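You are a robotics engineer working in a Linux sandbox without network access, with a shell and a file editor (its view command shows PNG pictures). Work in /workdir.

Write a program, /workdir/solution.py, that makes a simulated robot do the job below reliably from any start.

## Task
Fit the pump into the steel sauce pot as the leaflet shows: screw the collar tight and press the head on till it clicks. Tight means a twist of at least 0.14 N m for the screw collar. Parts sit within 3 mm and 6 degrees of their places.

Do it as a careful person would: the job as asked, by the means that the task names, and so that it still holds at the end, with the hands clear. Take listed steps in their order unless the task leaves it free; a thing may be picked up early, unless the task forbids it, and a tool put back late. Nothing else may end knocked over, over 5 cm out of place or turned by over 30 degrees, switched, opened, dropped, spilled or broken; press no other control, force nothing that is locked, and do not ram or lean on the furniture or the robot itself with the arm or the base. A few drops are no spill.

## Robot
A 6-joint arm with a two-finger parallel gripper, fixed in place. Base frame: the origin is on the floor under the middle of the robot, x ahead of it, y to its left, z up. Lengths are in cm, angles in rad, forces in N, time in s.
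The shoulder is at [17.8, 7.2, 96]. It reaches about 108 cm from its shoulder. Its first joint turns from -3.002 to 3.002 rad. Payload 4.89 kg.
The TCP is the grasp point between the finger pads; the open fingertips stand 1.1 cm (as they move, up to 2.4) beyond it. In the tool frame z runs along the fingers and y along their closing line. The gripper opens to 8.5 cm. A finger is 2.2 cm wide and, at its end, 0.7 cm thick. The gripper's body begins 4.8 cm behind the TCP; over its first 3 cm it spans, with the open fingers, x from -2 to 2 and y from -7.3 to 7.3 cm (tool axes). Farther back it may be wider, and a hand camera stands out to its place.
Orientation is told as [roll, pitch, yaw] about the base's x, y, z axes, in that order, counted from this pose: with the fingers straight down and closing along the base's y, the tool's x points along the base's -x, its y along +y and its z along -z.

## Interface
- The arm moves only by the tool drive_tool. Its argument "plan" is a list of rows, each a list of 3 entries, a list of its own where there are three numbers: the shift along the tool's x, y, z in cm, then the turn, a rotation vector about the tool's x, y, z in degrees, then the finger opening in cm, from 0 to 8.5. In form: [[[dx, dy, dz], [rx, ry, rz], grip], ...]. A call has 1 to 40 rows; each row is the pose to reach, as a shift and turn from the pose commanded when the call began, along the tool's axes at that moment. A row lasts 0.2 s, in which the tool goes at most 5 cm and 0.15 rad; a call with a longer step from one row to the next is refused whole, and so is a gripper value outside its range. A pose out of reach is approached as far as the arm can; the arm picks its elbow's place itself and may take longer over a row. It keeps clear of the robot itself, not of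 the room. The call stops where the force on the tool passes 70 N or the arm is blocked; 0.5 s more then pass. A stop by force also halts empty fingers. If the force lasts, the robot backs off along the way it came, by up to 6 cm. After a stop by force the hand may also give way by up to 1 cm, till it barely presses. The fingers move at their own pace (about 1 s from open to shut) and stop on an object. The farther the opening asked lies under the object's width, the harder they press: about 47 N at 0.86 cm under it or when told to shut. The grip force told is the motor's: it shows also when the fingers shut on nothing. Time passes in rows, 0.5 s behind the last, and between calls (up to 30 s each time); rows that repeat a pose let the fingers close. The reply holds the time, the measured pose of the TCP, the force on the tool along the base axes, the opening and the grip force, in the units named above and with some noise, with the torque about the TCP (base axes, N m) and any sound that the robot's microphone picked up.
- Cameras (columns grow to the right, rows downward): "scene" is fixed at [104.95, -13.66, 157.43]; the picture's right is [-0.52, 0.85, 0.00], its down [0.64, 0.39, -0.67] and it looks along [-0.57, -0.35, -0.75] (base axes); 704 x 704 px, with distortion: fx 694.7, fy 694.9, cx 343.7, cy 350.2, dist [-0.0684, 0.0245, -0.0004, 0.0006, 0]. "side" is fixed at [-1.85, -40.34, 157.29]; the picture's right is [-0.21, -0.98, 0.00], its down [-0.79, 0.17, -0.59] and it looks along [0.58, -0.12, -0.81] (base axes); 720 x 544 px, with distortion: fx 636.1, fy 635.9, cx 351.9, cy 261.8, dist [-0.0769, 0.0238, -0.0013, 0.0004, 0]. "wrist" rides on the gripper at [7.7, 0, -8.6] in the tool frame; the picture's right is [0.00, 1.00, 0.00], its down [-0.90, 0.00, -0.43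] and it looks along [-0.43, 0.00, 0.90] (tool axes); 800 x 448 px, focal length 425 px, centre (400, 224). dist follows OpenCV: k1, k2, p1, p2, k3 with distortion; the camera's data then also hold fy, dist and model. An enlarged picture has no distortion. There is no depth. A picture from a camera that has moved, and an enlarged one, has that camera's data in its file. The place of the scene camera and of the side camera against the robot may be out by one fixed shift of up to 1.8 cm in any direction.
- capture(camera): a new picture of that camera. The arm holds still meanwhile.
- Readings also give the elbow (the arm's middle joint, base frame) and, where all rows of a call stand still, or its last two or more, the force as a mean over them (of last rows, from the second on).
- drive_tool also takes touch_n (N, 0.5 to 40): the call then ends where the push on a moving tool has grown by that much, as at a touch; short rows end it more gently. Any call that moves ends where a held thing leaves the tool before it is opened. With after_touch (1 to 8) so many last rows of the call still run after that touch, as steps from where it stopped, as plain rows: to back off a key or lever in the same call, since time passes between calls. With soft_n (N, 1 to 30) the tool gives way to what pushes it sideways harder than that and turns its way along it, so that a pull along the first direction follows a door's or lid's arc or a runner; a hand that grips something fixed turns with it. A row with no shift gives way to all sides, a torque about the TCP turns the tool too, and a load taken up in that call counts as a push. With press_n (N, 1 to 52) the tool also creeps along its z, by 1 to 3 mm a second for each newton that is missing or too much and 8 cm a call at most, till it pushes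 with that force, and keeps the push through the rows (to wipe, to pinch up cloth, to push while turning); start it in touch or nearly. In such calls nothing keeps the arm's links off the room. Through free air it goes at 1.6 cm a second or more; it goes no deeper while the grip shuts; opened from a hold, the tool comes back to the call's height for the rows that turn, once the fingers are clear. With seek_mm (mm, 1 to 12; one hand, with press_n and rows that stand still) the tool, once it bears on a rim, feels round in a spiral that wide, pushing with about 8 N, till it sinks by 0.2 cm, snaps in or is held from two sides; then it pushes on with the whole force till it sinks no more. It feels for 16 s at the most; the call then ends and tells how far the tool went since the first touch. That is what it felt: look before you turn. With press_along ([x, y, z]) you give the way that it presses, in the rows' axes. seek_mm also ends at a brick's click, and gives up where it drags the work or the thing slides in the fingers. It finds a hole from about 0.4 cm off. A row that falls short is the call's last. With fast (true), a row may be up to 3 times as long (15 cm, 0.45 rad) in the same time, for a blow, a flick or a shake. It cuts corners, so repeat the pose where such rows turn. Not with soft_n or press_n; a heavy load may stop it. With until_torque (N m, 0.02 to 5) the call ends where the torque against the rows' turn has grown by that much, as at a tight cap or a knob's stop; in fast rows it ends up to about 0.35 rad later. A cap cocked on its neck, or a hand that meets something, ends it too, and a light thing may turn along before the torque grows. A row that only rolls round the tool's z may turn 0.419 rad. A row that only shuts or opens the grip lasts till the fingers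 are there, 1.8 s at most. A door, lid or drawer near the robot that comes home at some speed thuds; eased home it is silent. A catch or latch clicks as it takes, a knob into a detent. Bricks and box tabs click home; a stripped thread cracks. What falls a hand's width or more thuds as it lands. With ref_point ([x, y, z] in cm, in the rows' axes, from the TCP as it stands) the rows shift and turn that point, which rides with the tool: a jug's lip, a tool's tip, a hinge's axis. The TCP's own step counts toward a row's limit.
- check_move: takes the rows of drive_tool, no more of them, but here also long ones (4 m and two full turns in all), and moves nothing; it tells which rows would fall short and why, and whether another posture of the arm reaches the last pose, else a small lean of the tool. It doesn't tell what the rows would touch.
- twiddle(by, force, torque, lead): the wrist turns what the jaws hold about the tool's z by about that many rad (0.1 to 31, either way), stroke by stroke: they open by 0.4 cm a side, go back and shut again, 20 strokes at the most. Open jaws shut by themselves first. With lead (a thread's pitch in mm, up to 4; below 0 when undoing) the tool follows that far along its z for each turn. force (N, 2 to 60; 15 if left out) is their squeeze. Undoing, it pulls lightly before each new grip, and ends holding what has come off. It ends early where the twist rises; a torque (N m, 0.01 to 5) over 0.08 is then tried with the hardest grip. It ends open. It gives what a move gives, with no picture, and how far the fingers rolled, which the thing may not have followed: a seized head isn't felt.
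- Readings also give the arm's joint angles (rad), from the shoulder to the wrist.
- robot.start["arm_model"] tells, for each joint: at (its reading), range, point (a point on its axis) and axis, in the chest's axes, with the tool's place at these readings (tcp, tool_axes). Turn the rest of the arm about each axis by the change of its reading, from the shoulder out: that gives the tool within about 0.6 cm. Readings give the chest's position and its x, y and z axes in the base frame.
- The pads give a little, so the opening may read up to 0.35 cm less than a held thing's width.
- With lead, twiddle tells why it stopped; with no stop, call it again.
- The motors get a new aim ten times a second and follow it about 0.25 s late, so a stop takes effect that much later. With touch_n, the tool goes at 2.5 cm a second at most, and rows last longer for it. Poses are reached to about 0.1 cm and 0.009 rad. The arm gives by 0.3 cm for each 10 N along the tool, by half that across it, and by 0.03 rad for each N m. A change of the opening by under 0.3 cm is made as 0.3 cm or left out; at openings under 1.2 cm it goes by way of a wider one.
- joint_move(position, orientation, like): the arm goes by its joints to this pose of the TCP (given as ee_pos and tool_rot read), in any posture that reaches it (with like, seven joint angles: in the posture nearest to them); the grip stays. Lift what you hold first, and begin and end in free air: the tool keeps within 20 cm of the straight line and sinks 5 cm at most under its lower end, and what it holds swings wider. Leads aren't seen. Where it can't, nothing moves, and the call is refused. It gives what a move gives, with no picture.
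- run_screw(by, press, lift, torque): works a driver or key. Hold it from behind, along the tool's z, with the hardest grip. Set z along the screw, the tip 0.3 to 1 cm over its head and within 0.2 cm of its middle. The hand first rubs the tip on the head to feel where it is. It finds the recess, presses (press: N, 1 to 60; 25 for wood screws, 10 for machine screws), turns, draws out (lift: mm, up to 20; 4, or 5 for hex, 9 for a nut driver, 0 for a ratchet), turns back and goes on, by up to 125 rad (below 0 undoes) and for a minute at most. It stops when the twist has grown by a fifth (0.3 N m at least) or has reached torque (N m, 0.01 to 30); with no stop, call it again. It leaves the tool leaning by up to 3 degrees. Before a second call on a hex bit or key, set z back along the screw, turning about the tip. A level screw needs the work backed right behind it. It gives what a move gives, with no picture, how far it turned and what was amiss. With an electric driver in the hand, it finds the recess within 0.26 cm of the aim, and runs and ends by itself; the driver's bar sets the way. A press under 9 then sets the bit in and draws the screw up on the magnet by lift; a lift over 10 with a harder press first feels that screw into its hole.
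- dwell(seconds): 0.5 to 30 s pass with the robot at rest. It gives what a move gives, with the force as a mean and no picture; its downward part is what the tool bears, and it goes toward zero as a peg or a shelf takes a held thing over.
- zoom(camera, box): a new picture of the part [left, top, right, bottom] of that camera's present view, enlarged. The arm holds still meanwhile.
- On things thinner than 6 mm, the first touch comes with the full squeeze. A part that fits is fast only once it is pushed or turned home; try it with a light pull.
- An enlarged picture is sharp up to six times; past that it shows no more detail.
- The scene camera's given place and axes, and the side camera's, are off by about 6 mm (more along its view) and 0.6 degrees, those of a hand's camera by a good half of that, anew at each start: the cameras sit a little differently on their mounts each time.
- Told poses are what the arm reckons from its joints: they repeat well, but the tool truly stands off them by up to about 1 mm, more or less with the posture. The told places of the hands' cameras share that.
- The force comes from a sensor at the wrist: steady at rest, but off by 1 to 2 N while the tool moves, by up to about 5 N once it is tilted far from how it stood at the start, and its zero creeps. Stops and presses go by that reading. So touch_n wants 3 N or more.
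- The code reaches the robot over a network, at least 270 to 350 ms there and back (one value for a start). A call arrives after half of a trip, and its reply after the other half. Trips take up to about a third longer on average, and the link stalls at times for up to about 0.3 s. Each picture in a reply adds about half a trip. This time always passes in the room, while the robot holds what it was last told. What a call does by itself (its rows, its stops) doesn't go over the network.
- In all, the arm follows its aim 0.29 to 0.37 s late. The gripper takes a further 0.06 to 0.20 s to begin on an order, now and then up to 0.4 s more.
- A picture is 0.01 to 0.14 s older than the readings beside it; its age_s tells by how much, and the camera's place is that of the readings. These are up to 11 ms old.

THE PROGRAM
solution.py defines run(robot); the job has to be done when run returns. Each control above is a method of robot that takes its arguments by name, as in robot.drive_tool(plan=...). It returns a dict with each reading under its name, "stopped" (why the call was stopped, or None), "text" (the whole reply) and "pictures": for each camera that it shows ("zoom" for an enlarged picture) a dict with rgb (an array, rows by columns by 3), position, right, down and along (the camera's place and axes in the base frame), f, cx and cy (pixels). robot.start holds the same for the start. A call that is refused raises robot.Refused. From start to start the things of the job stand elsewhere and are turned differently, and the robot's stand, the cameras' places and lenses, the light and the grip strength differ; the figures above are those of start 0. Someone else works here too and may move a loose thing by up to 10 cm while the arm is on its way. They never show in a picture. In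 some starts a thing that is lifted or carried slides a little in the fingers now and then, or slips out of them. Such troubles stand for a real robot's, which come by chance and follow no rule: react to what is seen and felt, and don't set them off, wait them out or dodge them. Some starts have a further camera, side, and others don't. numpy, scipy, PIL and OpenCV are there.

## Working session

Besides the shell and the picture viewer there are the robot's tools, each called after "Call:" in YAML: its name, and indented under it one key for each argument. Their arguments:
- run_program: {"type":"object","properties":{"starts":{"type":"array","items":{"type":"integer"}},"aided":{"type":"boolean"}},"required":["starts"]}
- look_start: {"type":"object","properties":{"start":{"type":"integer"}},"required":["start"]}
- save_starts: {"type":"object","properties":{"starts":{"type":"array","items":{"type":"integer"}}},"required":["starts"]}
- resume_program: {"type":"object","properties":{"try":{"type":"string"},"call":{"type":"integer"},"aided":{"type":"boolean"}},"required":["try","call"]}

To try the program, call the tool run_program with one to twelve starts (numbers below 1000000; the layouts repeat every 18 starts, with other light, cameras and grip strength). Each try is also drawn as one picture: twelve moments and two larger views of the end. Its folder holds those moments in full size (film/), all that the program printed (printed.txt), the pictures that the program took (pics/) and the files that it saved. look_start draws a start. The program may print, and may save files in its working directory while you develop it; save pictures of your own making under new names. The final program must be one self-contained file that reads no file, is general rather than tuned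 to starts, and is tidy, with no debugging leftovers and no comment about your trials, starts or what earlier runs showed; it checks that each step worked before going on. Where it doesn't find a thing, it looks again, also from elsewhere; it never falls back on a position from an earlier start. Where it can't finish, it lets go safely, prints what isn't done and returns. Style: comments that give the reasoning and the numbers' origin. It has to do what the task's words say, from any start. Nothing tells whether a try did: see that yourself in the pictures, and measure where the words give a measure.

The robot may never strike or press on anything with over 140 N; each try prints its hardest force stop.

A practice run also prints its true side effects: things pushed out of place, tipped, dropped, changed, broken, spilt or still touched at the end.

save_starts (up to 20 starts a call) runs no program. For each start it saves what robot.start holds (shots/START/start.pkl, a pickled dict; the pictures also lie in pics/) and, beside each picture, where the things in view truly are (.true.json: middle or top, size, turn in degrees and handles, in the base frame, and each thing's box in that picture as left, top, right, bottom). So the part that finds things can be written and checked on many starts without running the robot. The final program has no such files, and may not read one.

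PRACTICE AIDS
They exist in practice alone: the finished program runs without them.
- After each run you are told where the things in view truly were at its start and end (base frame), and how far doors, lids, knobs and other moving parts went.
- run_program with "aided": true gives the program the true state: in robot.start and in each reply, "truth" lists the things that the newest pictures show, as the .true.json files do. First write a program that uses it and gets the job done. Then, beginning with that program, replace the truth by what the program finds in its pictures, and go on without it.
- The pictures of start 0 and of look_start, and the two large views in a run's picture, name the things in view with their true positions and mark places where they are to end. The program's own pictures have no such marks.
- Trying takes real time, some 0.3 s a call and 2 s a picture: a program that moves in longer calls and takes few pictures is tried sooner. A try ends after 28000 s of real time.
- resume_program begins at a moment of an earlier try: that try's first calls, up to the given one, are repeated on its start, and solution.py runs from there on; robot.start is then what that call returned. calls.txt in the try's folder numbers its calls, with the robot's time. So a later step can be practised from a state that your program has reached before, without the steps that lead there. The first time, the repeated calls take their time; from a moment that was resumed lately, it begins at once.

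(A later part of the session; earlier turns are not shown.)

```bash
cd /workdir && cat src/60_grasps.py src/70_scout.py
```

```text
# --------------------------------------------------------------------------------------
# Planning how to take a part, and how to bring it into the pot or back onto the table.
# --------------------------------------------------------------------------------------

MOST_TILT = np.radians(57)     # beyond this the wrist comes down to the table
STANDOFF, LIFT = 5.0, 3.0
FINGER_PLAY, LEAST_PLAY = 1.3, 0.6     # how much wider than a part the fingers come down

# The part's pose, the tool's pose in the part's frame, the width there and the fingers' play.
Pick = collections.namedtuple("Pick", "pose grasp width play")


def tilt_of(tools):
    return angle_between(tools[..., :3, 2], -UP)


def backed(tools, distance):
    return tools @ shift([0, 0, -distance])


def raised(poses, height):
    return shift(height * UP) @ poses


def fits_round(part, tools, opening):
    """The gap between the part and the hand at these tool poses in the part's frame."""
    skin = part.distance(carry(tools, np.concatenate(hand_points(round(opening, 1)))), np.eye(4))
    corners = carry(invert(tools), part.corners)
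    return np.min([skin.min(1)] + [box.distance(corners).min(1) for box in finger_boxes(opening)], 0)


@functools.lru_cache(maxsize=None)
def grasps_of(part):
    """Tool poses in the part's frame, the width at each, its slant and a merit.
    The pads close across the axis; the slant is the approach's angle from the part's top.
    A lying part is taken at about 45 degrees, so the hand leans 45 degrees the other way
    when the part is upright, and no second grip is needed."""
    tools, rows = [], []
    for (rank, (radius, bottom, top, reach)), degrees, aside, flip in itertools.product(
            enumerate(part.grips), (0, 12, 25, 36, 45, 54, 70, 90, 100, 110, 126, 135, 155, 180),
            (-0.8, -0.5, -0.3, 0, 0.15, 0.3, 0.45), (1, -1)):
        slant, width = np.radians(degrees), 2 * radius
        corner = reach - bottom + PAD_HALF_WIDTH * np.sin(slant)
        level = np.interp(degrees, (60, 61, 119, 120),
                          (bottom + corner, (bottom + top) / 2, (bottom + top) / 2, top - corner))
        tips = frame_of_axes([0, flip, 0], -heading(0, slant), (aside, 0, level))
        x, _, z = carry(invert(tips), np.arange(bottom + 0.05, top, 0.1)[:, None] * UP).T
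        # The length of the axis between the pads; less is counted close to their edges.
        between = ramp(-abs(x), -PAD_HALF_WIDTH, -0.6) * ramp(-z, 0, 0.3) * (-z < PAD_LENGTH)
        contact = 0.1 * between.sum()
        if contact < 0.35:
            continue
        around = spin(circle_steps(36)) @ backed(tips, fingertip(width))
        unlike = around[:1] if part.lathed else around
        clear = np.full(len(around), True) & (fits_round(part, unlike, width + 0.15) > 0)
        for back in (0, 1, 2.5):
            clear &= fits_round(part, backed(unlike, back), width + FINGER_PLAY) > 0.12
        # The camera measures best from beside the part's free end, and with the spout toward it.
        merit = (min(contact, 1.6) - 0.6 * slant - 0.4 * rank - 0.2 * abs(aside) * np.cos(slant) ** 2
                 - 1.5 * np.maximum(around[:, 2, 0], 0) + 0.6 * (not part.lathed) * around[:, 0, 0])
        tools.append(around[clear])
        rows += [(width, slant, each) for each in merit[clear]]
    return np.concatenate(tools), *np.transpose(rows)


def like_poses(part, pose):
    """The poses in which the part looks as in this one: round parts with their x upward, so
    that the grasps include the most upright, and the spring either way round."""
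    poses = [pose]
    if part.name == "spring":
        poses.append(pose @ shift(2 * part.middle) @ DOWN)
    if part.lathed:
        poses = [each @ spin(np.arctan2(each[2, 1], each[2, 0])) for each in poses]
    return poses


class Planner:
    def __init__(self, room):
        self.room, self.hand, self.arm = room, room.hand, room.arm

    def strain(self, tools):
        """A cost for the arm's way there, for a nearly straight elbow and a wrist near its end."""
        joints = self.arm.joints(tools)
        cost = (0.1 * abs(joints - self.hand.joints).max(-1) + ramp(-joints[..., 2], -0.6, -0.2)
                + 0.6 * ramp(abs(joints[..., 5]), 2.5, 3.0))
        return np.where(np.isfinite(cost), cost, np.inf)

    def picks(self, part, pose, most_slant, play):
        """Clear grasps of the part lying so, with the fingers `play` wider; the best first."""
        grasps, widths, slants, merits = grasps_of(part)
        poses = np.array(like_poses(part, pose))
        which, index = np.divmod(np.arange(len(poses) * len(grasps)), len(grasps))
        tools = poses[which] @ grasps[index]
        merit = merits[index] - 0.6 * tilt_of(tools) - self.strain(tools)
        merit[(tilt_of(tools) > MOST_TILT) | (slants[index] > most_slant)] = -np.inf
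        order = [k for k in np.argsort(-merit) if np.isfinite(merit[k])]
        ready = []
        for first in range(0, len(order), 60):
            batch = np.array(order[first:first + 60])
            for width in set(widths[index[batch]]):
                left = batch[widths[index[batch]] == width]
                gaps = np.full(len(left), 1.5)
                for back, lift, wider in ((0, 0, play), (0, 0, 0), (0, LIFT, 0), (2, 0, play),
                                          (STANDOFF, 0, play)):
                    moved = raised(backed(tools[left], back), lift)
                    gaps = np.minimum(gaps, self.room.clearance(moved, width + wider, [part], flat=2.5))
                    left, gaps = left[gaps > 0.2], gaps[gaps > 0.2]
                ready += zip(merit[left] + 1.2 * np.sqrt(gaps), left)
            # Room adds 1.5 at most, so these can't be outdone by any grasp still unchecked.
            bound = merit[order[first + 60]] + 1.5 if first + 60 < len(order) else -np.inf
            ready.sort()
            while ready and ready[-1][0] >= bound:
                k = ready.pop()[1]
                yield Pick(poses[which[k]], grasps[index[k]], widths[index[k]], play)

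    def release_height(self, part, hold, width):
        """How low the held part's origin goes: till it bears, or as far as the fingers let."""
        if part.landing is not None:
            return part.landing
        lowest = carry(invert(hold), hand_points(round(width, 1))[0])[:, 2].min()
        return part.entry + 0.2 - lowest

    def insertion(self, part, hold, width, wanted=None):
        """The yaw at which the part, held so, can best be set into the pot; None if at none."""
        low = self.release_height(part, hold, width)
        if low > part.entry - 0.85 and part.landing is None:
            return None
        yaws = circle_steps(36) + (wanted or 0)
        tools = shift(self.room.pot.pose[:3, 3]) @ spin(yaws) @ invert(hold)
        if tilt_of(tools[0]) > MOST_TILT + 0.15:
            return None
        ends = raised(tools, min(low, part.seat) if part.name == "head" else low), raised(tools, part.entry + 1)
        near = np.min([self.room.clearance(end, width + FINGER_PLAY, [part]) for end in ends], 0)
        around = np.min([self.room.clearance(end, width + FINGER_PLAY, (self.room.pot, *self.room.parts))
                         for end in (*ends, backed(ends[0], STANDOFF))], 0)
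        costs = self.strain(ends[0]) + self.strain(ends[1]) + 2 * ramp(-around, -4, 0)
        if wanted is not None:
            costs += 3 * (yaws != yaws[0])
        costs[(near < 0.05) | (around < 0.3)] = np.inf
        return yaws[costs.argmin()] if np.isfinite(costs.min()) else None

    def direct_pick(self, part, pose):
        """A grasp with which the part can go straight into the pot, or None."""
        for pick in itertools.islice(self.picks(part, pose, np.radians(55), FINGER_PLAY), 40):
            if self.insertion(part, invert(pick.grasp), pick.width) is not None:
                return pick
        return None

    def layings(self, part, hold, width):
        """Poses on free table in which the held part can be let go, the most upright first,
        then those with its top toward the robot."""
        found = []
        for rest, spot in itertools.product(part.rests, self.room.free_spots(part)):
            rolled = rest @ spin(circle_steps(72 if part.lathed else 1))
            rest = rolled[tilt_of(rolled @ invert(hold)).argmin()]
            poses = shift(spot) @ spin(circle_steps(12)) @ rest
            tools = poses @ invert(hold)
            if tilt_of(tools[0]) < MOST_TILT:
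                gaps = np.min([self.room.clearance(end, width + FINGER_PLAY, [part], flat=10)
                               for end in (tools, raised(tools, LIFT), backed(tools, STANDOFF))], 0)
                outward = poses[:, :3, 2] @ heading(self.arm.out_from_shoulder(spot)[0])
                costs = self.strain(tools) + outward - 4 * rest[2, 2] + ramp(-gaps, -2, 0)
                found += zip(costs[gaps > 0.2], poses[gaps > 0.2])
        return [pose for _, pose in sorted(found, key=lambda entry: entry[0])]

    def better_laying(self, part, hold, width):
        """Where to lay the held part so that it can be taken directly, or is at least more upright."""
        poses = self.layings(part, hold, width)
        for pose in poses[:3]:
            if self.direct_pick(part, pose):
                return pose
        return poses[0] if poses and poses[0][2, 2] > part.pose[2, 2] + 0.6 else None

    def shifting_pick(self, part):
        """For a part out of reach, hemmed in or upside down: a grasp to lay it better with."""
        tried = set()
        for play in (FINGER_PLAY, LEAST_PLAY):
            for pick in itertools.islice(self.picks(part, part.pose, np.pi, play), 600):
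                kind = round(pick.grasp[2, 2], 2), pick.grasp[2, 0] > 0, pick.width
                if kind not in tried:
                    tried.add(kind)
                    if self.better_laying(part, invert(pick.grasp), pick.width) is not None:
                        return pick
        return None

# --------------------------------------------------------------------------------------
# Looking for things.
# --------------------------------------------------------------------------------------

# Camera places for a survey: azimuth from the work's middle, distance from the first joint,
# lean outward (rad). At 48 cm over the table each view spans about 90 x 45 cm.
SURVEY = [(0.0, 48, 0.3), (-0.33, 46, 0.3), (-0.25, 69, 0.3), (0.28, 69, 0.3), (0.35, 46, 0.3)]
WIDER_SURVEY = [(0.7, 50, 0.2), (0.5, 72, 0.4), (0.03, 76, 0.4), (0.0, 66, -0.1),
                (-0.5, 72, 0.4), (-0.7, 50, 0.2)]
SURVEY_HEIGHT = 26            # over the shoulder: the fingers stay 10 cm over a leaflet
TABLE_BELOW_SHOULDER = 22     # about; the pot gives the table's height exactly
FOUND = 0.55                  # true poses meet 0.7 or more of their edges, wrong ones under 0.45
LOOSE = freedom((0.4, 0.4, 0.5), (0.1, 0.1, 0.12))
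LEVEL = freedom((0.3, 0.3, 0), (0, 0, 0.06))


class Scout:
    """Keeps the room's picture of things true."""

    def __init__(self, room, start):
        self.room, self.hand, self.arm = room, room.hand, room.arm
        # The scene camera is aimed at the work; that tells where to begin.
        scene = camera_pose(start["pictures"]["scene"])
        drop = self.arm.shoulder[2] - TABLE_BELOW_SHOULDER - scene[2, 3]
        self.middle = scene[:3, 3] + scene[:3, 2] * drop / scene[2, 2]
        self.label = None

    def overviews(self, pattern):
        views = []
        for azimuth, distance, lean in pattern:
            azimuth += self.arm.out_from_shoulder(self.middle)[0]
            camera = frame_of_axes(heading(azimuth, np.pi / 2 - lean), heading(azimuth, np.pi - lean),
                                   self.arm.shoulder + distance * heading(azimuth) + SURVEY_HEIGHT * UP)
            tool = camera @ invert(self.hand.eye.mount)
            if self.room.clearance(tool[None], OPEN, load=self.room.load())[0] > 1:
                self.room.go(tool, None if self.hand.part else OPEN)
                views.append(self.hand.view())
        return views

    def look(self, points, distance, preference, without=(), radius=None, **placing):
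        tool = self.room.viewpoint(points, distance, preference, without, **placing)
        self.room.go(tool, None if self.hand.part else OPEN)
        if radius:
            return self.hand.view(np.mean(points, 0), radius)
        view = self.hand.view()
        self.room.clutter.carve(view, self.room.things())
        return view

    @staticmethod
    def anew(views, point, slope=0.5):
        """A preference for that slope and a direction 50 degrees from those of the views."""
        def cost(_, directions):
            apart = [angle_between(directions, view.camera[:3, 3] - point) for view in views]
            return (1.5 * abs(angle_between(directions, UP) - slope)
                    + 3 * (0.9 - np.min(apart + [np.full(len(directions), 0.9)], 0)))
        return cost

    @staticmethod
    def from_side(azimuth, slope):
        """A preference for that direction, with the hand upright."""
        return lambda tools, directions: (3 * angle_between(directions, heading(azimuth, slope))
                                          + tilt_of(tools))

    def chart(self, views):
        room = self.room
        room.clutter = Clutter(self.arm, self.middle, room.table)
        for view in views:
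            room.clutter.carve(view, room.things())

    def begin(self):
        """Survey the table, find the pot, and by it the table's height and the camera's error."""
        room, views = self.room, []
        self.hand.line(raised(self.hand.pose, 10))
        for pattern in (SURVEY, WIDER_SURVEY):
            views += self.overviews(pattern)
            self.hand.eye.learn_table(views)
            heights = self.middle[2] + POT_SHOULDER + np.arange(-8.0, 9.0)
            for foot in find_pots(views, heights, self.middle, 55)[:3]:
                room.table, room.pot.pose = foot[2], shift(foot)
                self.chart(views)
                if self.calibrate(views):
                    return self.take_stock(views)
        raise Setback("the pot wasn't found")

    def calibrate(self, overviews):
        """The pot's rims from all round, near and far and in all parts of the picture, fix both
        its place and the camera's mount (said to be out by 3 mm and 0.4 degrees), to 0.3 mm."""
        room, eye, pot = self.room, self.hand.eye, self.room.pot
        top = pot.pose[:3, 3] + NECK_TOP * UP
        inward = self.arm.out_from_shoulder(top)[0] + np.pi
        views = [self.look(top[None], distance, self.from_side(inward + azimuth, slope), [pot], side=side)
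                 for azimuth, slope, distance, side in (
                     (2.5, 0.3, 20, -1), (1.5, 0.7, 29, 0), (0.5, 0.4, 21, 1),
                     (-0.5, 0.7, 28, -1), (-1.5, 0.3, 20, 0), (-2.5, 0.6, 27, 1))]
        fit = Fit(pot, pot.pose, views, freedom((0.5, 0.5, 0.8)), reach=1.5,
                  lens=freedom([0.35] * 3, [0.007] * 3))
        if fit.quality < FOUND:
            return False
        eye.error = eye.error @ fit.error
        room.table, pot.pose = fit.pose[2, 3], fit.pose
        self.label = find_label([(view, pot.pose[:3, 3]) for view in views])[0]
        self.chart(overviews + views)
        return True

    def take_stock(self, views):
        """Find the stand and the loose parts in these overviews, the plainest first."""
        room = self.room
        barrel, spring, plunger, collar, head = room.parts
        loose = [part for part in (collar, head, barrel, plunger, spring)
                 if not part.fitted and part is not self.hand.part]
        for thing in [room.stand] + loose:
            thing.pose = None
        self.chart(views)
        on_table = lambda places: room.clutter.table_inset(places) > -2.5
        for _, poses in find(room.stand, views, room.table, on_table, room.things())[:1]:
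            self.measure(room.stand, poses, views)
        self.chart(views)
        for part in loose:
            found = sorted(((score - 0.4 * room.clutter.within_large(carry(poses[0], part.middle)), poses[0])
                            for score, poses in find(part, views, room.table, on_table, room.things(room.stand))),
                           key=lambda entry: -entry[0])
            part.leads = [pose for _, pose in found[:3]]
            part.pose = part.leads[0] if found and found[0][0] > 0.55 else None
        self.chart(views)

    def survey(self, wider):
        views = self.overviews(SURVEY + WIDER_SURVEY * wider)
        if not self.sight_pot(views):
            self.refind_pot(views)
        self.take_stock(views)

    def measure(self, thing, guesses, views):
        """Take the best fit from these guesses as the thing's pose, if it is good enough."""
        room, others = self.room, self.room.things(thing)
        if thing is room.stand:
            # Its plate looks alike end for end; the posts tell.
            fit = max((Fit(thing, guess @ spin(yaw), views, LEVEL, others)
                       for guess in guesses for yaw in (0, np.pi)), key=lambda fit: fit.weight)
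        else:
            fit = max((Fit(thing, guess, views, LOOSE, others) for guess in guesses),
                      key=lambda fit: fit.weight)
            # Most things lie flat on the table or the stand, which is surer than any picture.
            for rest, level in itertools.product(thing.rests, (0, PLATE_TOP)):
                flat = self.laid_flat(thing, fit.pose, rest, room.table + level)
                if flat is not None:
                    laid = Fit(thing, flat, views, LEVEL, others, reach=0.5)
                    if laid.quality > fit.quality - 0.1:
                        fit = laid
                        break
        if fit.quality > FOUND:
            thing.pose = fit.pose
        return fit.quality > FOUND

    @staticmethod
    def laid_flat(thing, pose, rest, level):
        """The pose turned into that rest on that level; None if it is far from it."""
        down = -rest[2, :3]
        if thing.lathed:
            down = carry(spin(np.arctan2(-pose[2, 1], -pose[2, 0]) - np.arctan2(down[1], down[0])), down)
        centre = carry(pose, thing.middle)
        flat = shift(centre) @ aligning(pose[:3, :3] @ down, -UP) @ shift(-centre) @ pose
        lift = level - carry(flat, thing.corners)[:, 2].min()
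        askew = angle_between(pose[:3, :3] @ down, -UP)
        return raised(flat, lift) if abs(lift) < 0.4 and askew * thing.size < 0.35 else None

    def search_near(self, thing, place, views):
        """Candidates within 13 cm: someone may have moved it by 10."""
        return find(thing, views, self.room.table, lambda places: norm((places - place)[:, :2]) < 13,
                    self.room.things(thing, self.room.stand))

    def examine(self, part, guess):
        """Measure a part from two sides, following it if it isn't where it was."""
        views = []
        for _ in range(4):
            centre = carry(guess, part.middle)
            views.append(self.look(part.landmarks(guess), 20 + part.size,
                                   self.anew(views[-1:], centre), [part]))
            found = self.search_near(part, centre, views[-2:]) or self.search_near(part, centre, views[-1:])
            if len(views) > 1 and any(self.measure(part, poses, views[-2:]) for _, poses in found[:2]):
                self.check_neighbours(part, views[-2:])
                return True
            if found:
                guess = found[0][1][0]
            elif len(views) > 1:
                break
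        part.pose = None
        return False

    def check_neighbours(self, part, views):
        """The fingers will pass close to what lies round the part, so measure that too."""
        room = self.room
        for thing in room.things(part, room.pot):
            in_view = all(view.read(view.free, view.pixels(thing.centre)) for view in views)
            if in_view and norm(thing.centre - part.centre) < thing.size + 14 and not getattr(thing, "fitted", False):
                if not self.measure(thing, [thing.pose], views):
                    any(self.measure(thing, poses, views)
                        for _, poses in self.search_near(thing, thing.centre, views)[:1])
        top = room.pot.pose[:3, 3] + POT_SHOULDER * UP
        if any(view.read(view.free, view.pixels(top + ring(POT_RADIUS, 0))).mean() > 0.8 for view in views):
            if not self.sight_pot(views[-1:]) and not self.sight_pot(views[:1]):
                self.refind_pot(views)

    def locate(self, part):
        """Where it was last, then the other likely places, then a new and a wider survey."""
        for effort in range(3):
            if effort:
                self.survey(wider=effort > 1)
            # A part that was last known in the air may have bounced anywhere.
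            guesses = [] if part.pose is None or part.centre[2] > self.room.table + 6.8 else [part.pose]
            guesses += [lead for lead in part.leads if lead is not part.pose]
            part.leads = []
            if any(self.examine(part, guess) for guess in guesses):
                return
        raise Setback(f"the {part.name} wasn't found")

    def sight_pot(self, views, within=1.5):
        """Measure the pot; True if it stands within so far of where it did."""
        room = self.room
        fit = Fit(room.pot, room.pot.pose, views, freedom((0.3, 0.3, 0)), room.things(room.pot))
        if fit.quality < FOUND - 0.1 or norm((fit.pose - room.pot.pose)[:3, 3]) > within:
            return False
        room.place_pot(fit.pose)
        return True

    def refind_pot(self, views):
        """The pot has been moved: look for it in these views, then from high above."""
        room = self.room
        old = room.pot.pose
        for _ in range(3):
            for foot in find_pots(views, [room.table + POT_SHOULDER], old[:3, 3], 22)[:2]:
                room.place_pot(shift(foot))
                if self.sight_pot(views[-2:]):
                    return
            room.place_pot(old)
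            top = old[:3, 3] + POT_SHOULDER * UP
            views = [self.look(top[None], 36, self.anew(views[-1:], top, 0.3), room.things())]
        raise Setback("the pot is gone from its place")

    def measure_label(self):
        """The label's direction, seen from its front or else from nearer its ends."""
        pot, sightings = self.room.pot, []
        for aside in (0, 0.8, -0.8, 0.4, -0.4):
            azimuth = self.label + aside
            wall = carry(pot.pose, (POT_RADIUS + 0.3) * heading(azimuth + np.array([-0.6, 0, 0.6])) + 6.5 * UP)
            view = self.look(wall, 25, self.from_side(azimuth, 0.9))
            if not self.sight_pot([view]):
                self.refind_pot([view])
                sightings = []
                continue
            sightings.append((view, pot.pose[:3, 3]))
            self.label, sure = find_label(sightings)
            if sure:
                return
        raise Setback("the pot's label wasn't found")
```

```bash
cd /workdir && cat src/80_job.py; cat exp/dev.py; cat build.sh lg.sh exp/ed.py
```

```text
# --------------------------------------------------------------------------------------
# The job.
# --------------------------------------------------------------------------------------

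ATTEMPTS = 8
SQUEEZE = 0.9          # cm under a part's width: the full 47 N, and all parts are rigid
TIGHT = 0.14           # N m, as the task asks
HOLD_DOWN = 10.0       # N on the collar; without it the light pot turns along on the table
MOST_PRESS = 55.0      # N; push fits take 45 N at most
SPOUT_TOLERANCE = np.radians(2.0)     # well inside the 6 degrees allowed


class Job:
    def __init__(self, robot):
        self.hand = Hand(robot)
        self.room = Room(self.hand)
        self.scout, self.planner = Scout(self.room, robot.start), Planner(self.room)
        self.barrel, self.spring, self.plunger, self.collar, self.head = self.room.parts
        self.clicked = False
        self.steps = [("find the pot and the parts", self.scout.begin),
                      ("set the barrel into the pot", lambda: self.fit(self.barrel)),
                      ("drop the spring into the barrel", lambda: self.fit(self.spring)),
                      ("set the plunger on the spring", lambda: self.fit(self.plunger)),
                      ("put the collar on", lambda: self.fit(self.collar)),
                      ("screw the collar tight", self.tighten),
                      ("press the head on", lambda: self.fit(self.head)),
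                      ("turn the spout over the label", self.aim_spout)]

    def do(self):
        for number, (_, step) in enumerate(self.steps):
            for _ in range(ATTEMPTS):
                try:
                    step()
                    break
                except (Setback, self.hand.robot.Refused) as setback:
                    reason = setback
                    self.back_off()
            else:
                self.let_go()
                print(f"Not done ({reason}):", "; ".join(name for name, _ in self.steps[number:]))
                return
        self.let_go()

    # ---- Taking and laying down ----

    def back_off(self):
        """Out of whatever the fingers are at; a held part stays held."""
        hand = self.hand
        try:
            if not hand.part:
                hand.fingers(max(hand.order, min(hand.opening + FINGER_PLAY + SQUEEZE, OPEN)))
            for goal in (raised(backed(hand.pose, 3), 2), backed(hand.pose, 3), raised(hand.pose, 3)):
                if np.isfinite(hand.arm.joints(goal)).all():
                    hand.line(goal)
                    break
        except (Setback, hand.robot.Refused):
            pass

    def let_go(self):
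        hand = self.hand
        try:
            if hand.part:
                for pose in self.planner.layings(hand.part, hand.hold, hand.held_width)[:1]:
                    self.lay_down(pose)
            self.withdraw()
        except (Setback, hand.robot.Refused):
            self.back_off()

    def withdraw(self):
        """Hands clear: up over everything on the table."""
        hand = self.hand
        if self.room.table is not None:
            azimuth, distance = hand.arm.out_from_shoulder(hand.pose[:3, 3])
            place = hand.arm.shoulder + min(distance, 50) * heading(azimuth)
            self.room.go(shift(np.r_[place[:2], self.room.table + 36]) @ spin(azimuth) @ DOWN)

    def close_on(self, part, width):
        """Shut the fingers; the pads' give makes a width read up to 0.35 cm less."""
        hand = self.hand
        hand.fingers(width - SQUEEZE)
        if not -0.4 < hand.opening - width < 0.25:
            raise Setback(f"the fingers didn't close on the {part.name}")

    def take(self, part, pose, grasp, width, play):
        hand, room = self.hand, self.room
        room.go(backed(pose @ grasp, STANDOFF), width + play)
        # It may have been moved while the arm was on its way.
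        round_from_above = part.lathed and abs(pose[2, 2]) > 0.9
        fit = Fit(part, pose, [hand.view()], freedom((0.15, 0.15, 0), (0, 0, 0.03 * (not round_from_above))),
                  room.things(part), reach=0.6)
        if fit.quality < FOUND - 0.15:
            raise Setback(f"the {part.name} isn't where it was")
        part.pose = fit.pose
        tool = part.pose @ grasp
        hand.land(backed(tool, STANDOFF - 1))
        if hand.feel(tool, careful=[0]) and norm((hand.pose - tool)[:3, 3]) > 0.2:
            raise Setback(f"the fingers met something beside the {part.name}")
        self.close_on(part, width)
        # The pads have centred it between them; in their plane it lies as it lay.
        off = (invert(hand.pose) @ tool)[:3, 3] * [1, 0, 1]
        hand.part, hand.hold, hand.held_width = part, shift(off) @ invert(grasp), hand.opening
        part.leads = []
        way_out = part.pose[:3, 2] * self.depth_in_pot(part) + LIFT * UP
        hand.line(shift(way_out) @ hand.pose, pace=1.5)

    def over_pot(self, part, within=POT_RADIUS):
        return part.pose is not None and norm((part.centre - self.room.pot.centre)[:2]) < within

    def depth_in_pot(self, part):
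        """How far it has to be drawn along its axis till a lift frees it."""
        if not self.over_pot(part, 2.5) or part.pose[2, 2] < 0.8:
            return 0
        return max(self.room.table + part.entry - part.pose[2, 3] - 2, 0.1)

    def lay_down(self, pose):
        hand = self.hand
        tool = pose @ invert(hand.hold)
        self.room.go(raised(tool, LIFT))
        hand.feel(raised(tool, -0.4), careful=[0.4])
        hand.release(hand.held_width + FINGER_PLAY)
        hand.line(backed(hand.pose, STANDOFF))

    def fetch(self, part):
        """Get the part into the hand in a way that lets it be fitted, by a second or third
        grip where it lies badly."""
        hand, planner = self.hand, self.planner
        for _ in range(5):
            if not hand.part:
                if part.pose is None or not self.depth_in_pot(part):
                    self.scout.locate(part)
                pick = planner.direct_pick(part, part.pose) or planner.shifting_pick(part)
                if pick is None:
                    raise Setback(f"there is no room to take the {part.name}")
                self.take(part, *pick)
            if planner.insertion(part, hand.hold, hand.held_width) is not None:
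                return
            pose = planner.better_laying(part, hand.hold, hand.held_width)
            poses = planner.layings(part, hand.hold, hand.held_width) if pose is None else [pose]
            if not poses:
                raise Setback(f"there is no room to lay the {part.name} down")
            self.lay_down(poses[0])
        raise Setback(f"the {part.name} couldn't be taken the right way")

    # ---- Fitting ----

    def fit(self, part):
        """One attempt to bring a part to its place, from whatever state it is in."""
        hand = self.hand
        if not hand.part and self.over_pot(part) and self.confirm(part):
            return
        if part is self.head and not hand.part:
            self.scout.measure_label()
        self.fetch(part)
        self.insert(part)
        if part is self.head:
            self.press_head()
        hand.release(hand.held_width + FINGER_PLAY)
        hand.line(backed(hand.pose, STANDOFF))
        if not self.confirm(part):
            raise Setback(f"the {part.name} doesn't sit right")

    def measure_hold(self):
        """A part can slide and tip between the pads, but not leave their middle plane. One
        camera tells depth badly, so a slide is believed only where it explains more."""
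        hand, part = self.hand, self.hand.part
        pose = hand.pose @ hand.hold
        view = hand.view(carry(pose, part.middle), part.size + 1.5)
        pads = carry(hand.pose, [0, 0, fingertip(hand.held_width) - 1])
        firm, slid = (Fit(part, pose, [view], freedom(shifts, turns, hand.pose[:3, :3]), pivot=pads, held=True)
                      for shifts, turns in (((0.04, 0.02, 0.03), (0.005, 0.01, 0.02 * (not part.lathed))),
                                            ((0.25, 0.02, 0.35), (0.01, 0.08, 0.03 * (not part.lathed)))))
        fit = slid if slid.quality > firm.quality + 0.06 else firm
        if fit.quality > FOUND - 0.15:
            hand.hold = invert(hand.pose) @ fit.pose

    def aim_point(self, part, view):
        """Where the opening or the stem's end is that the part has to meet."""
        room = self.room
        if part is self.barrel:
            return room.pot.pose[:3, 3] + NECK_TOP * UP
        guide, top, tip = ((self.barrel, 11.2, 0) if part in (self.spring, self.plunger)
                           else (self.plunger, 6.58, 0.025))
        fit = Fit(guide, guide.pose, [view], freedom((0.1, 0.1, 0), (tip, tip, 0)), room.things(guide), reach=0.4)
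        if fit.quality > FOUND - 0.15:
            guide.pose = fit.pose
        return carry(guide.pose, top * UP)

    def sight(self, part, yaw):
        """From just beside the way in, measure the pot and the part in the fingers."""
        hand, room, scout = self.hand, self.room, self.scout
        for _ in range(3):
            foot = room.pot.pose[:3, 3]
            hover = shift(foot + (part.entry + 1) * UP) @ spin(yaw) @ invert(hand.hold)
            joints = hand.arm.joints(hover)

            def cost(tools, directions):
                """Near the way in, and with bare table behind the held part."""
                cameras, ends = carry(tools, hand.eye.mount[:3, 3]), carry(tools, hand.hold[:3, 3])
                rays = (ends - cameras) / np.minimum((ends - cameras)[:, 2:], -1)
                behind = cameras + rays * (room.table - cameras[:, 2:])
                plain = np.min([room.clutter.distance(behind), room.clutter.table_inset(behind),
                                room.distance(behind, [room.pot])], 0)
                return (1.5 * norm(hand.arm.joints(tools) - joints) + ramp(-plain, -4, 0)
                        + 3 * ramp(angle_between(directions, UP), 0.6, 1.0))

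            view = scout.look((foot + (POT_SHOULDER + part.entry) / 2 * UP)[None], 19, cost, room.things(),
                              yaw=np.arctan2(hover[0, 1], hover[1, 1]) * -1)
            if scout.sight_pot([view]):
                self.measure_hold()
                return self.aim_point(part, view)
            scout.refind_pot([view])
        raise Setback("the pot can't be measured")

    def insert(self, part):
        """Lower the held part into its place by touch. Where it stops short, measure anew
        and try a millimetre to one side."""
        hand, room, planner = self.hand, self.room, self.planner
        yaw = self.scout.label if part is self.head else None
        for tries, aside in enumerate([np.zeros(3)] * 2 + list(0.13 * heading(circle_steps(4)))):
            for measured in (False, True):
                yaw = planner.insertion(part, hand.hold, hand.held_width, yaw)
                if yaw is None:
                    raise Setback(f"the {part.name} has slid too far in the fingers")
                if not measured:
                    aim = self.sight(part, yaw) + aside
            low = planner.release_height(part, hand.hold, hand.held_width)

            def tool_at(height, over):
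                return shift(np.r_[over[:2], room.table + height]) @ spin(yaw) @ invert(hand.hold)

            hover = tool_at(part.entry + 0.8, aim)
            room.go(raised(hover, 0.6))
            hand.land(hover)
            # The collar's hole goes onto the stem first, and only then its skirt onto the neck.
            legs = [(part.narrows[0] - 0.7, aim)] if part is self.collar else []
            legs.append((low - (0 if part.landing is None else 1.2),
                         room.pot.pose[:3, 3] if part is self.collar else aim))
            touched = any(hand.feel(tool_at(end, over), [height - end for height in part.narrows + [low]])
                          for end, over in legs)
            height = (hand.pose @ hand.hold)[2, 3] - room.table
            # If it keeps bearing at a slightly wrong height, it has slid unseen along its axis.
            if touched == (part.landing is not None) and abs(height - low) < 0.4 + 0.15 * tries:
                if touched or self.scout.sight_pot([hand.view()], within=0.2):
                    return
            hand.line(raised(hand.pose, part.entry + 1.4 - height), pace=1.5)
        raise Setback(f"the {part.name} doesn't go in")

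    def press_head(self):
        """The arm gives 0.3 cm for 10 N, so each step adds about 5 N. Stop at the click."""
        hand = self.hand
        hand.heard, rest = "", hand.force[2]
        for _ in range(24):
            step = shift(hand.pose[:3, :3].T @ (-0.16 * UP))
            hand.follow(np.array([hand.pose @ step] * 3))
            if hand.heard or hand.force[2] - rest > MOST_PRESS:
                break
        self.clicked = self.clicked or bool(hand.heard)
        hand.follow(np.array([raised(hand.pose, 0.03 * max(hand.force[2] - rest, 0))] * 2))

    def inspect(self, part, heights=(0,)):
        """The part's pose on the pot, from two sides; None if it isn't seen there."""
        room, scout, views = self.room, self.scout, []
        for _ in range(2):
            top = room.pot.pose[:3, 3] + (part.seat + part.corners[:, 2].max() - 1.5) * UP
            views.append(scout.look(top[None], 24, scout.anew(views, top, 0.75), room.things()))
            if not scout.sight_pot(views[-1:]):
                scout.refind_pot(views[-1:])
                views = views[-1:]
        seat = room.seat_of(part) @ spin(np.arctan2(part.pose[1, 0], part.pose[0, 0]))
        free = freedom((0.15, 0.15, 0.5), (0.08, 0.08, 0 if part.lathed else 0.15))
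        fit = max((Fit(part, raised(seat, height), views, free, room.things(part), pivot=top)
                   for height in heights), key=lambda fit: fit.weight)
        return fit.pose if fit.quality > FOUND - 0.1 else None

    def spring_inside(self):
        """A little off the axis, the barrel's mouth shows either coils or a smooth white wall."""
        room, mouth = self.room, carry(self.barrel.pose, 11.2 * UP)
        view = self.scout.look(mouth[None], 20, lambda tools, directions: (
            8 * abs(angle_between(directions, UP) - 0.28) + 0.3 * tilt_of(tools)), room.things())
        if not self.scout.sight_pot([view]):
            self.scout.refind_pot([view])
            raise Setback("the pot has been moved")
        seat, mouth = room.seat_of(self.spring), carry(self.barrel.pose, 11.2 * UP)
        close = self.hand.view(mouth, 3)
        where = close.mask([mouth + ring(0.8, 0)]) & close.mask(self.spring.hulls(seat))
        return close.coil(mouth)[where > 0].sum() / max(where.sum(), 1)

    def confirm(self, part):
        """See whether the part, let go, sits as it should; note its pose, or that it is gone."""
        room = self.room
        if part is self.spring:
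            part.fitted = self.spring_inside() > 0.78
            part.pose = room.seat_of(part) if part.fitted else None
            return part.fitted
        part.pose = self.inspect(part, (0, 1.5, 3))
        if part.pose is not None:
            # The collar is still to be screwed down.
            proud = part.pose[2, 3] - room.table - (part.landing if part is self.collar else part.seat)
            part.fitted = proud < 0.3 and angle_between(part.pose[:3, 2], UP) < np.radians(5)
        if part is self.head and self.clicked:
            if part.pose is None:
                part.pose = room.seat_of(part) @ spin(self.scout.label)
                raise Setback("the head can't be measured")
            part.fitted = True
        return part.fitted

    # ---- Turning ----

    def roll_range(self, place, opening):
        """The longest run of upright tool poses at this place, clockwise from above, that the
        wrist and the surroundings allow."""
        hand, room = self.hand, self.room
        tools = shift(place) @ spin(-circle_steps(60)) @ DOWN
        rolls = hand.arm.joints(tools)[:, 5]
        tools = tools[np.argsort(rolls)][:np.isfinite(rolls).sum()]
        runs, _ = ndimage.label(room.clearance(tools, opening, (room.pot, *room.parts)) > 1)
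        if not runs.any():
            raise Setback("there is no room to turn the hand over the pot")
        return tools[runs == np.bincount(runs[runs > 0]).argmax()][1:-1]

    def rolled(self, angle, pace):
        """Rows that roll the tool about its own axis from where it is."""
        count = int(abs(angle) / pace) + 1
        return self.hand.pose @ spin(angle * np.r_[np.arange(1, count + 1), count] / count)

    def wring(self, most, zero):
        """Turn on in small steps, bearing down with about 8 N. The twist rises to 0.22 N m
        over the last 25 degrees and then by 0.6 N m a degree. Gives the twist reached."""
        hand = self.hand
        hand.follow(np.array([raised(hand.pose, -0.33)] * 2))
        twists, turned, firm = [0.0], 0.0, 0.0
        # Past 0.35 rad at a good twist, the pot is turning along.
        while turned < most and firm < 0.35 and twists[-1] < 2 * TIGHT:
            step = 0.012 if twists[-1] > TIGHT else 0.03
            hand.follow(np.array([hand.pose @ spin(step)] * 2))
            twists.append(hand.torque[2] - zero)
            turned, firm = turned + step, firm + step * (twists[-1] > 1.3 * TIGHT)
        return twists[-1] if twists[-1] >= 2 * TIGHT else np.median(twists[-5:])

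    def tighten(self):
        """Screw the collar down in long strokes till it is snug, then gently home. A stop by
        torque lets the tool turn back a little, so it can't be the last word."""
        hand, room, collar = self.hand, self.room, self.collar
        radius, _, _, reach = collar.grips[0]
        width, opening = 2 * radius, 2 * radius + 1.8
        pose = self.inspect(collar, (0.3,))
        if pose is None:
            raise Setback("the collar isn't on the pot")
        place = np.r_[room.pot.pose[:2, 3], pose[2, 3] + reach + fingertip(width)]
        stroke = self.roll_range(place, opening)
        span = 2 * np.pi / 60 * (len(stroke) - 1)
        room.go(raised(stroke[0], STANDOFF + 1), opening)
        hand.land(raised(stroke[0], STANDOFF))
        if hand.feel(stroke[0]):
            raise Setback("the fingers met the collar")
        twist, first = 0.0, hand.joints[5]
        for number in range(int(18 / span) + 3):     # the thread runs about 13 rad
            if number:
                hand.line(shift(place - hand.pose[:3, 3]) @ hand.pose)
                hand.follow(self.rolled(first - hand.joints[5], 0.35))
            zero = hand.torque[2]
            self.close_on(collar, width)
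            zero = (zero + hand.torque[2]) / 2
            if twist > TIGHT / 2 or not hand.follow(self.rolled(span, 0.1), press_n=HOLD_DOWN,
                                                    until_torque=0.1):
                twist = self.wring(min(first + span + 0.1 - hand.joints[5], 0.9), zero)
            hand.fingers(opening)
            if twist > 1.4 * TIGHT:
                break
        hand.line(raised(hand.pose, STANDOFF + 1))
        pose = self.inspect(collar)
        if pose is None or twist < 1.4 * TIGHT or pose[2, 3] - room.table - collar.seat > 0.25:
            raise Setback("the collar isn't tight")
        collar.pose = pose

    def aim_spout(self):
        """The leaflet has the spout over the label. The head turns freely on its plunger."""
        hand, room, head = self.hand, self.room, self.head
        radius, _, _, reach = head.grips[0]
        self.scout.measure_label()
        for _ in range(4):
            off = wrap(np.arctan2(head.pose[1, 0], head.pose[0, 0]) - self.scout.label)
            if abs(off) < SPOUT_TOLERANCE:
                return
            place = carry(head.pose, (reach + fingertip(2 * radius)) * UP)
            stroke = self.roll_range(place, 2 * radius + FINGER_PLAY)
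            stroke = stroke if off > 0 else stroke[::-1]
            # The pads must stand beside the spout, not on it.
            starts = np.flatnonzero(abs(stroke[:, :3, 0] @ head.pose[:3, 0]) > 0.75)
            if not len(starts):
                raise Setback("there is no room to turn the head")
            angle = np.sign(off) * min(abs(off), 2 * np.pi / 60 * (len(stroke) - 1 - starts[0]))
            room.go(raised(stroke[starts[0]], STANDOFF), 2 * radius + FINGER_PLAY)
            if hand.feel(stroke[starts[0]]):
                raise Setback("the fingers met the head")
            self.close_on(head, 2 * radius)
            hand.follow(self.rolled(angle, 0.1))
            hand.fingers(2 * radius + FINGER_PLAY)
            hand.line(raised(hand.pose, STANDOFF))
            head.pose = head.pose @ spin(-angle)
            self.confirm(head)
            self.scout.measure_label()
        raise Setback("the spout doesn't stay over the label")


def run(robot):
    Job(robot).do()

# ======================= development hooks (not in the final program) =======================
import pickle, time, traceback
np.set_printoptions(precision=2, suppress=True, linewidth=200, legacy='1.25')
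_log = open('log.txt', 'w'); _st = dict(clock=0, n=0, truth=None, depth=0, calls=0, job=None)
def log(*a): print(f"[{_st['clock']:.0f}s c{_st['calls']}]" + ' ' * _st['depth'], *a, file=_log, flush=True)
def _short(v):
    if isinstance(v, Thing): return v.name
    if isinstance(v, np.ndarray) and v.shape == (4, 4): return f"<{v[:3,3]} tilt{np.degrees(angle_between(v[:3,2],UP)):.1f} yaw{np.degrees(np.arctan2(v[1,0],v[0,0])):.0f}>"
    if isinstance(v, (bool, np.bool_, int, str)) or v is None: return str(v)
    if isinstance(v, float): return f'{v:.2f}'
    if isinstance(v, np.ndarray) and v.size <= 3: return str(v)
    if isinstance(v, tuple) and len(v) < 5: return '(' + ','.join(map(_short, v)) + ')'
    return '.'
def _trace(cls, *names):
    for name in names:
        if not hasattr(cls, name): continue
        def make(f, name):
            def g(self, *a, **k):
                log('>', name, *map(_short, a)); _st['depth'] += 1; t = time.process_time()
                try:
                    r = f(self, *a, **k)
                    if r is not None or time.process_time() - t > 3: log('=', _short(r), f'cpu{time.process_time()-t:.0f}')
                    return r
                except Exception as e:
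                    if not getattr(e, 'told', 0): e.told = 1; log('!!', repr(e)); print(f"{_st['clock']:.0f}s c{_st['calls']} {name}: {str(e)[:70]}")
                    raise
                finally: _st['depth'] -= 1
            return g
        setattr(cls, name, make(getattr(cls, name), name))
_trace(Scout, 'begin', 'calibrate', 'take_stock', 'survey', 'examine', 'locate', 'refind_pot', 'measure_label', 'check_neighbours')
_trace(Job, 'fit', 'fetch', 'take', 'lay_down', 'insert', 'sight', 'press_head', 'inspect', 'confirm', 'tighten', 'aim_spout', 'back_off', 'let_go', 'measure_hold', 'spring_inside', 'thumb_press', 'wring')
_trace(Planner, 'direct_pick', 'shifting_pick')
_fit = Fit.__init__
def _fit_init(self, thing, guess, views, free, *a, **k):
    _fit(self, thing, guess, views, free, *a, **k)
    mid = (thing.corners.max(0) + thing.corners.min(0)) / 2; err = ''
    for t in getattr(views[-1], 'truth', None) or []:
        if thing.name in t['name']: err = f"TRUE err {carry(self.pose, mid) - t['centre']} tilt {t['tilt']}"
    log(f'fit {thing.name} v{[v.n for v in views]} q{self.quality:.2f} w{self.weight:.0f}', _short(self.pose), 'moved', carry(self.pose, thing.middle) - carry(guess, thing.middle), err, ('lens ' + str(self.error[:3, 3]) + str(np.degrees(turn_of(self.error)))) if self.lens.size else '')
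    _st.setdefault('fits', []).append(dict(name=thing.name, guess=guess, pose=self.pose, views=[v.n for v in views], free=free, q=self.quality, pivot=self.pivot, held=self.held, others=[(o.name, o.pose) for o in self.others]))
Fit.__init__ = _fit_init
_find = find
def find(thing, views, *a):
    r = _find(thing, views, *a); log('find', thing.name, [v.n for v in views], [(round(float(s), 2), len(p), carry(p[0], thing.middle).round(1).tolist()) for s, p in r[:3]]); return r
_view = View.__init__
def _view_init(self, eye, picture, tool, opening, hidden=()):
    _view(self, eye, picture, tool, opening, hidden); _st['n'] += 1; self.n = _st['n']; self.truth = _st['truth']
    p = dict(picture, tool=tool, width=opening, truth=self.truth, hidden=hidden); p['rgb'] = cv2.imencode('.png', picture['rgb'])[1]
    pickle.dump(p, open(f'v{self.n:03d}.pkl', 'wb'))
View.__init__ = _view_init
class _Robot:
    def __init__(self, robot): self._r = robot; self.start = robot.start; self.Refused = robot.Refused
    def __getattr__(self, name):
        def call(**k):
            if _st['calls'] > 900: raise RuntimeError('too many calls')
            r = getattr(self._r, name)(**k); _st['calls'] += 1
            if 'pictures' in r and r['pictures']: _st['truth'] = r.get('truth')
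            if 'clock' in r: _st['clock'] = r['clock']
            if name == 'drive_tool' and (len(k) > 1 or r['stopped'] or r.get('heard') or len(k['plan']) <= 3 and 'mean force' in r and abs(r['mean force'][2]) > 3):
                log('drive', len(k['plan']), {a: round(b, 2) for a, b in k.items() if a != 'plan'}, r['ee_pos'], 'F', r.get('mean force', r['ft_force']), 'Mz', r['ft_torque'][2], 'w', r['gripper_width'], 'q7', r['joint angles'][6], r.get('heard') or '', (r['stopped'] or '')[:90])
            return r
        return call
def run(robot):
    job = _st['job'] = Job(_Robot(robot))
    try: job.do()
    except Exception: log(traceback.format_exc()); print(traceback.format_exc()[-500:])
    pickle.dump(dict(fits=_st.get('fits'), error=job.hand.eye.error, tone=job.hand.eye.table_tone, mount=job.hand.eye.told_mount, table=job.room.table), open('state.pkl', 'wb'))
    print(f"end {_st['clock']:.0f}s pics {_st['n']} cpu {time.process_time():.0f}")

#!/bin/bash
# build.sh [final]
cd /workdir; cat src/*.py > solution.py
[ "$1" = final ] || cat exp/dev.py >> solution.py
python3 -m py_compile solution.py && wc -l solution.py
#!/bin/bash
# lg.sh run from_call to_call [width]
awk -v a=$2 -v b=$3 '{match($0,/ c[0-9]+\]/); c=substr($0,RSTART+2,RLENGTH-3)+0; if (c>=a && c<=b) print}' runs/$1/log.txt | sed -E 's/^\[[0-9]+s (c[0-9]+)\]/\1/; s/stopped in row ([0-9]+): the (force|torque).*/STOP\1/; s/ +/ /g; s/\[ /[/g; s/ \]/]/g; s/TRUE err/E/' | grep -v -E "^c[0-9]+ (= None|> (check_n|locate|fetch|measure_hold))" | cut -c1-${4:-170}
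import os; os.chdir('/workdir')
def _p(p): return p if '/' in p else [f'src/{f}' for f in sorted(os.listdir('src')) if f.startswith(p)][0]
def sub(p,old,new,n=1):
    p=_p(p); s=open(p).read(); assert s.count(old)>=1,(p,old); open(p,'w').write(s.replace(old,new) if n==0 else s.replace(old,new,n))
def cut(p,a,b,new):
    p=_p(p); s=open(p).read(); i=s.index(a); j=s.index(b,i) if b else len(s); open(p,'w').write(s[:i]+new+s[j:])
```

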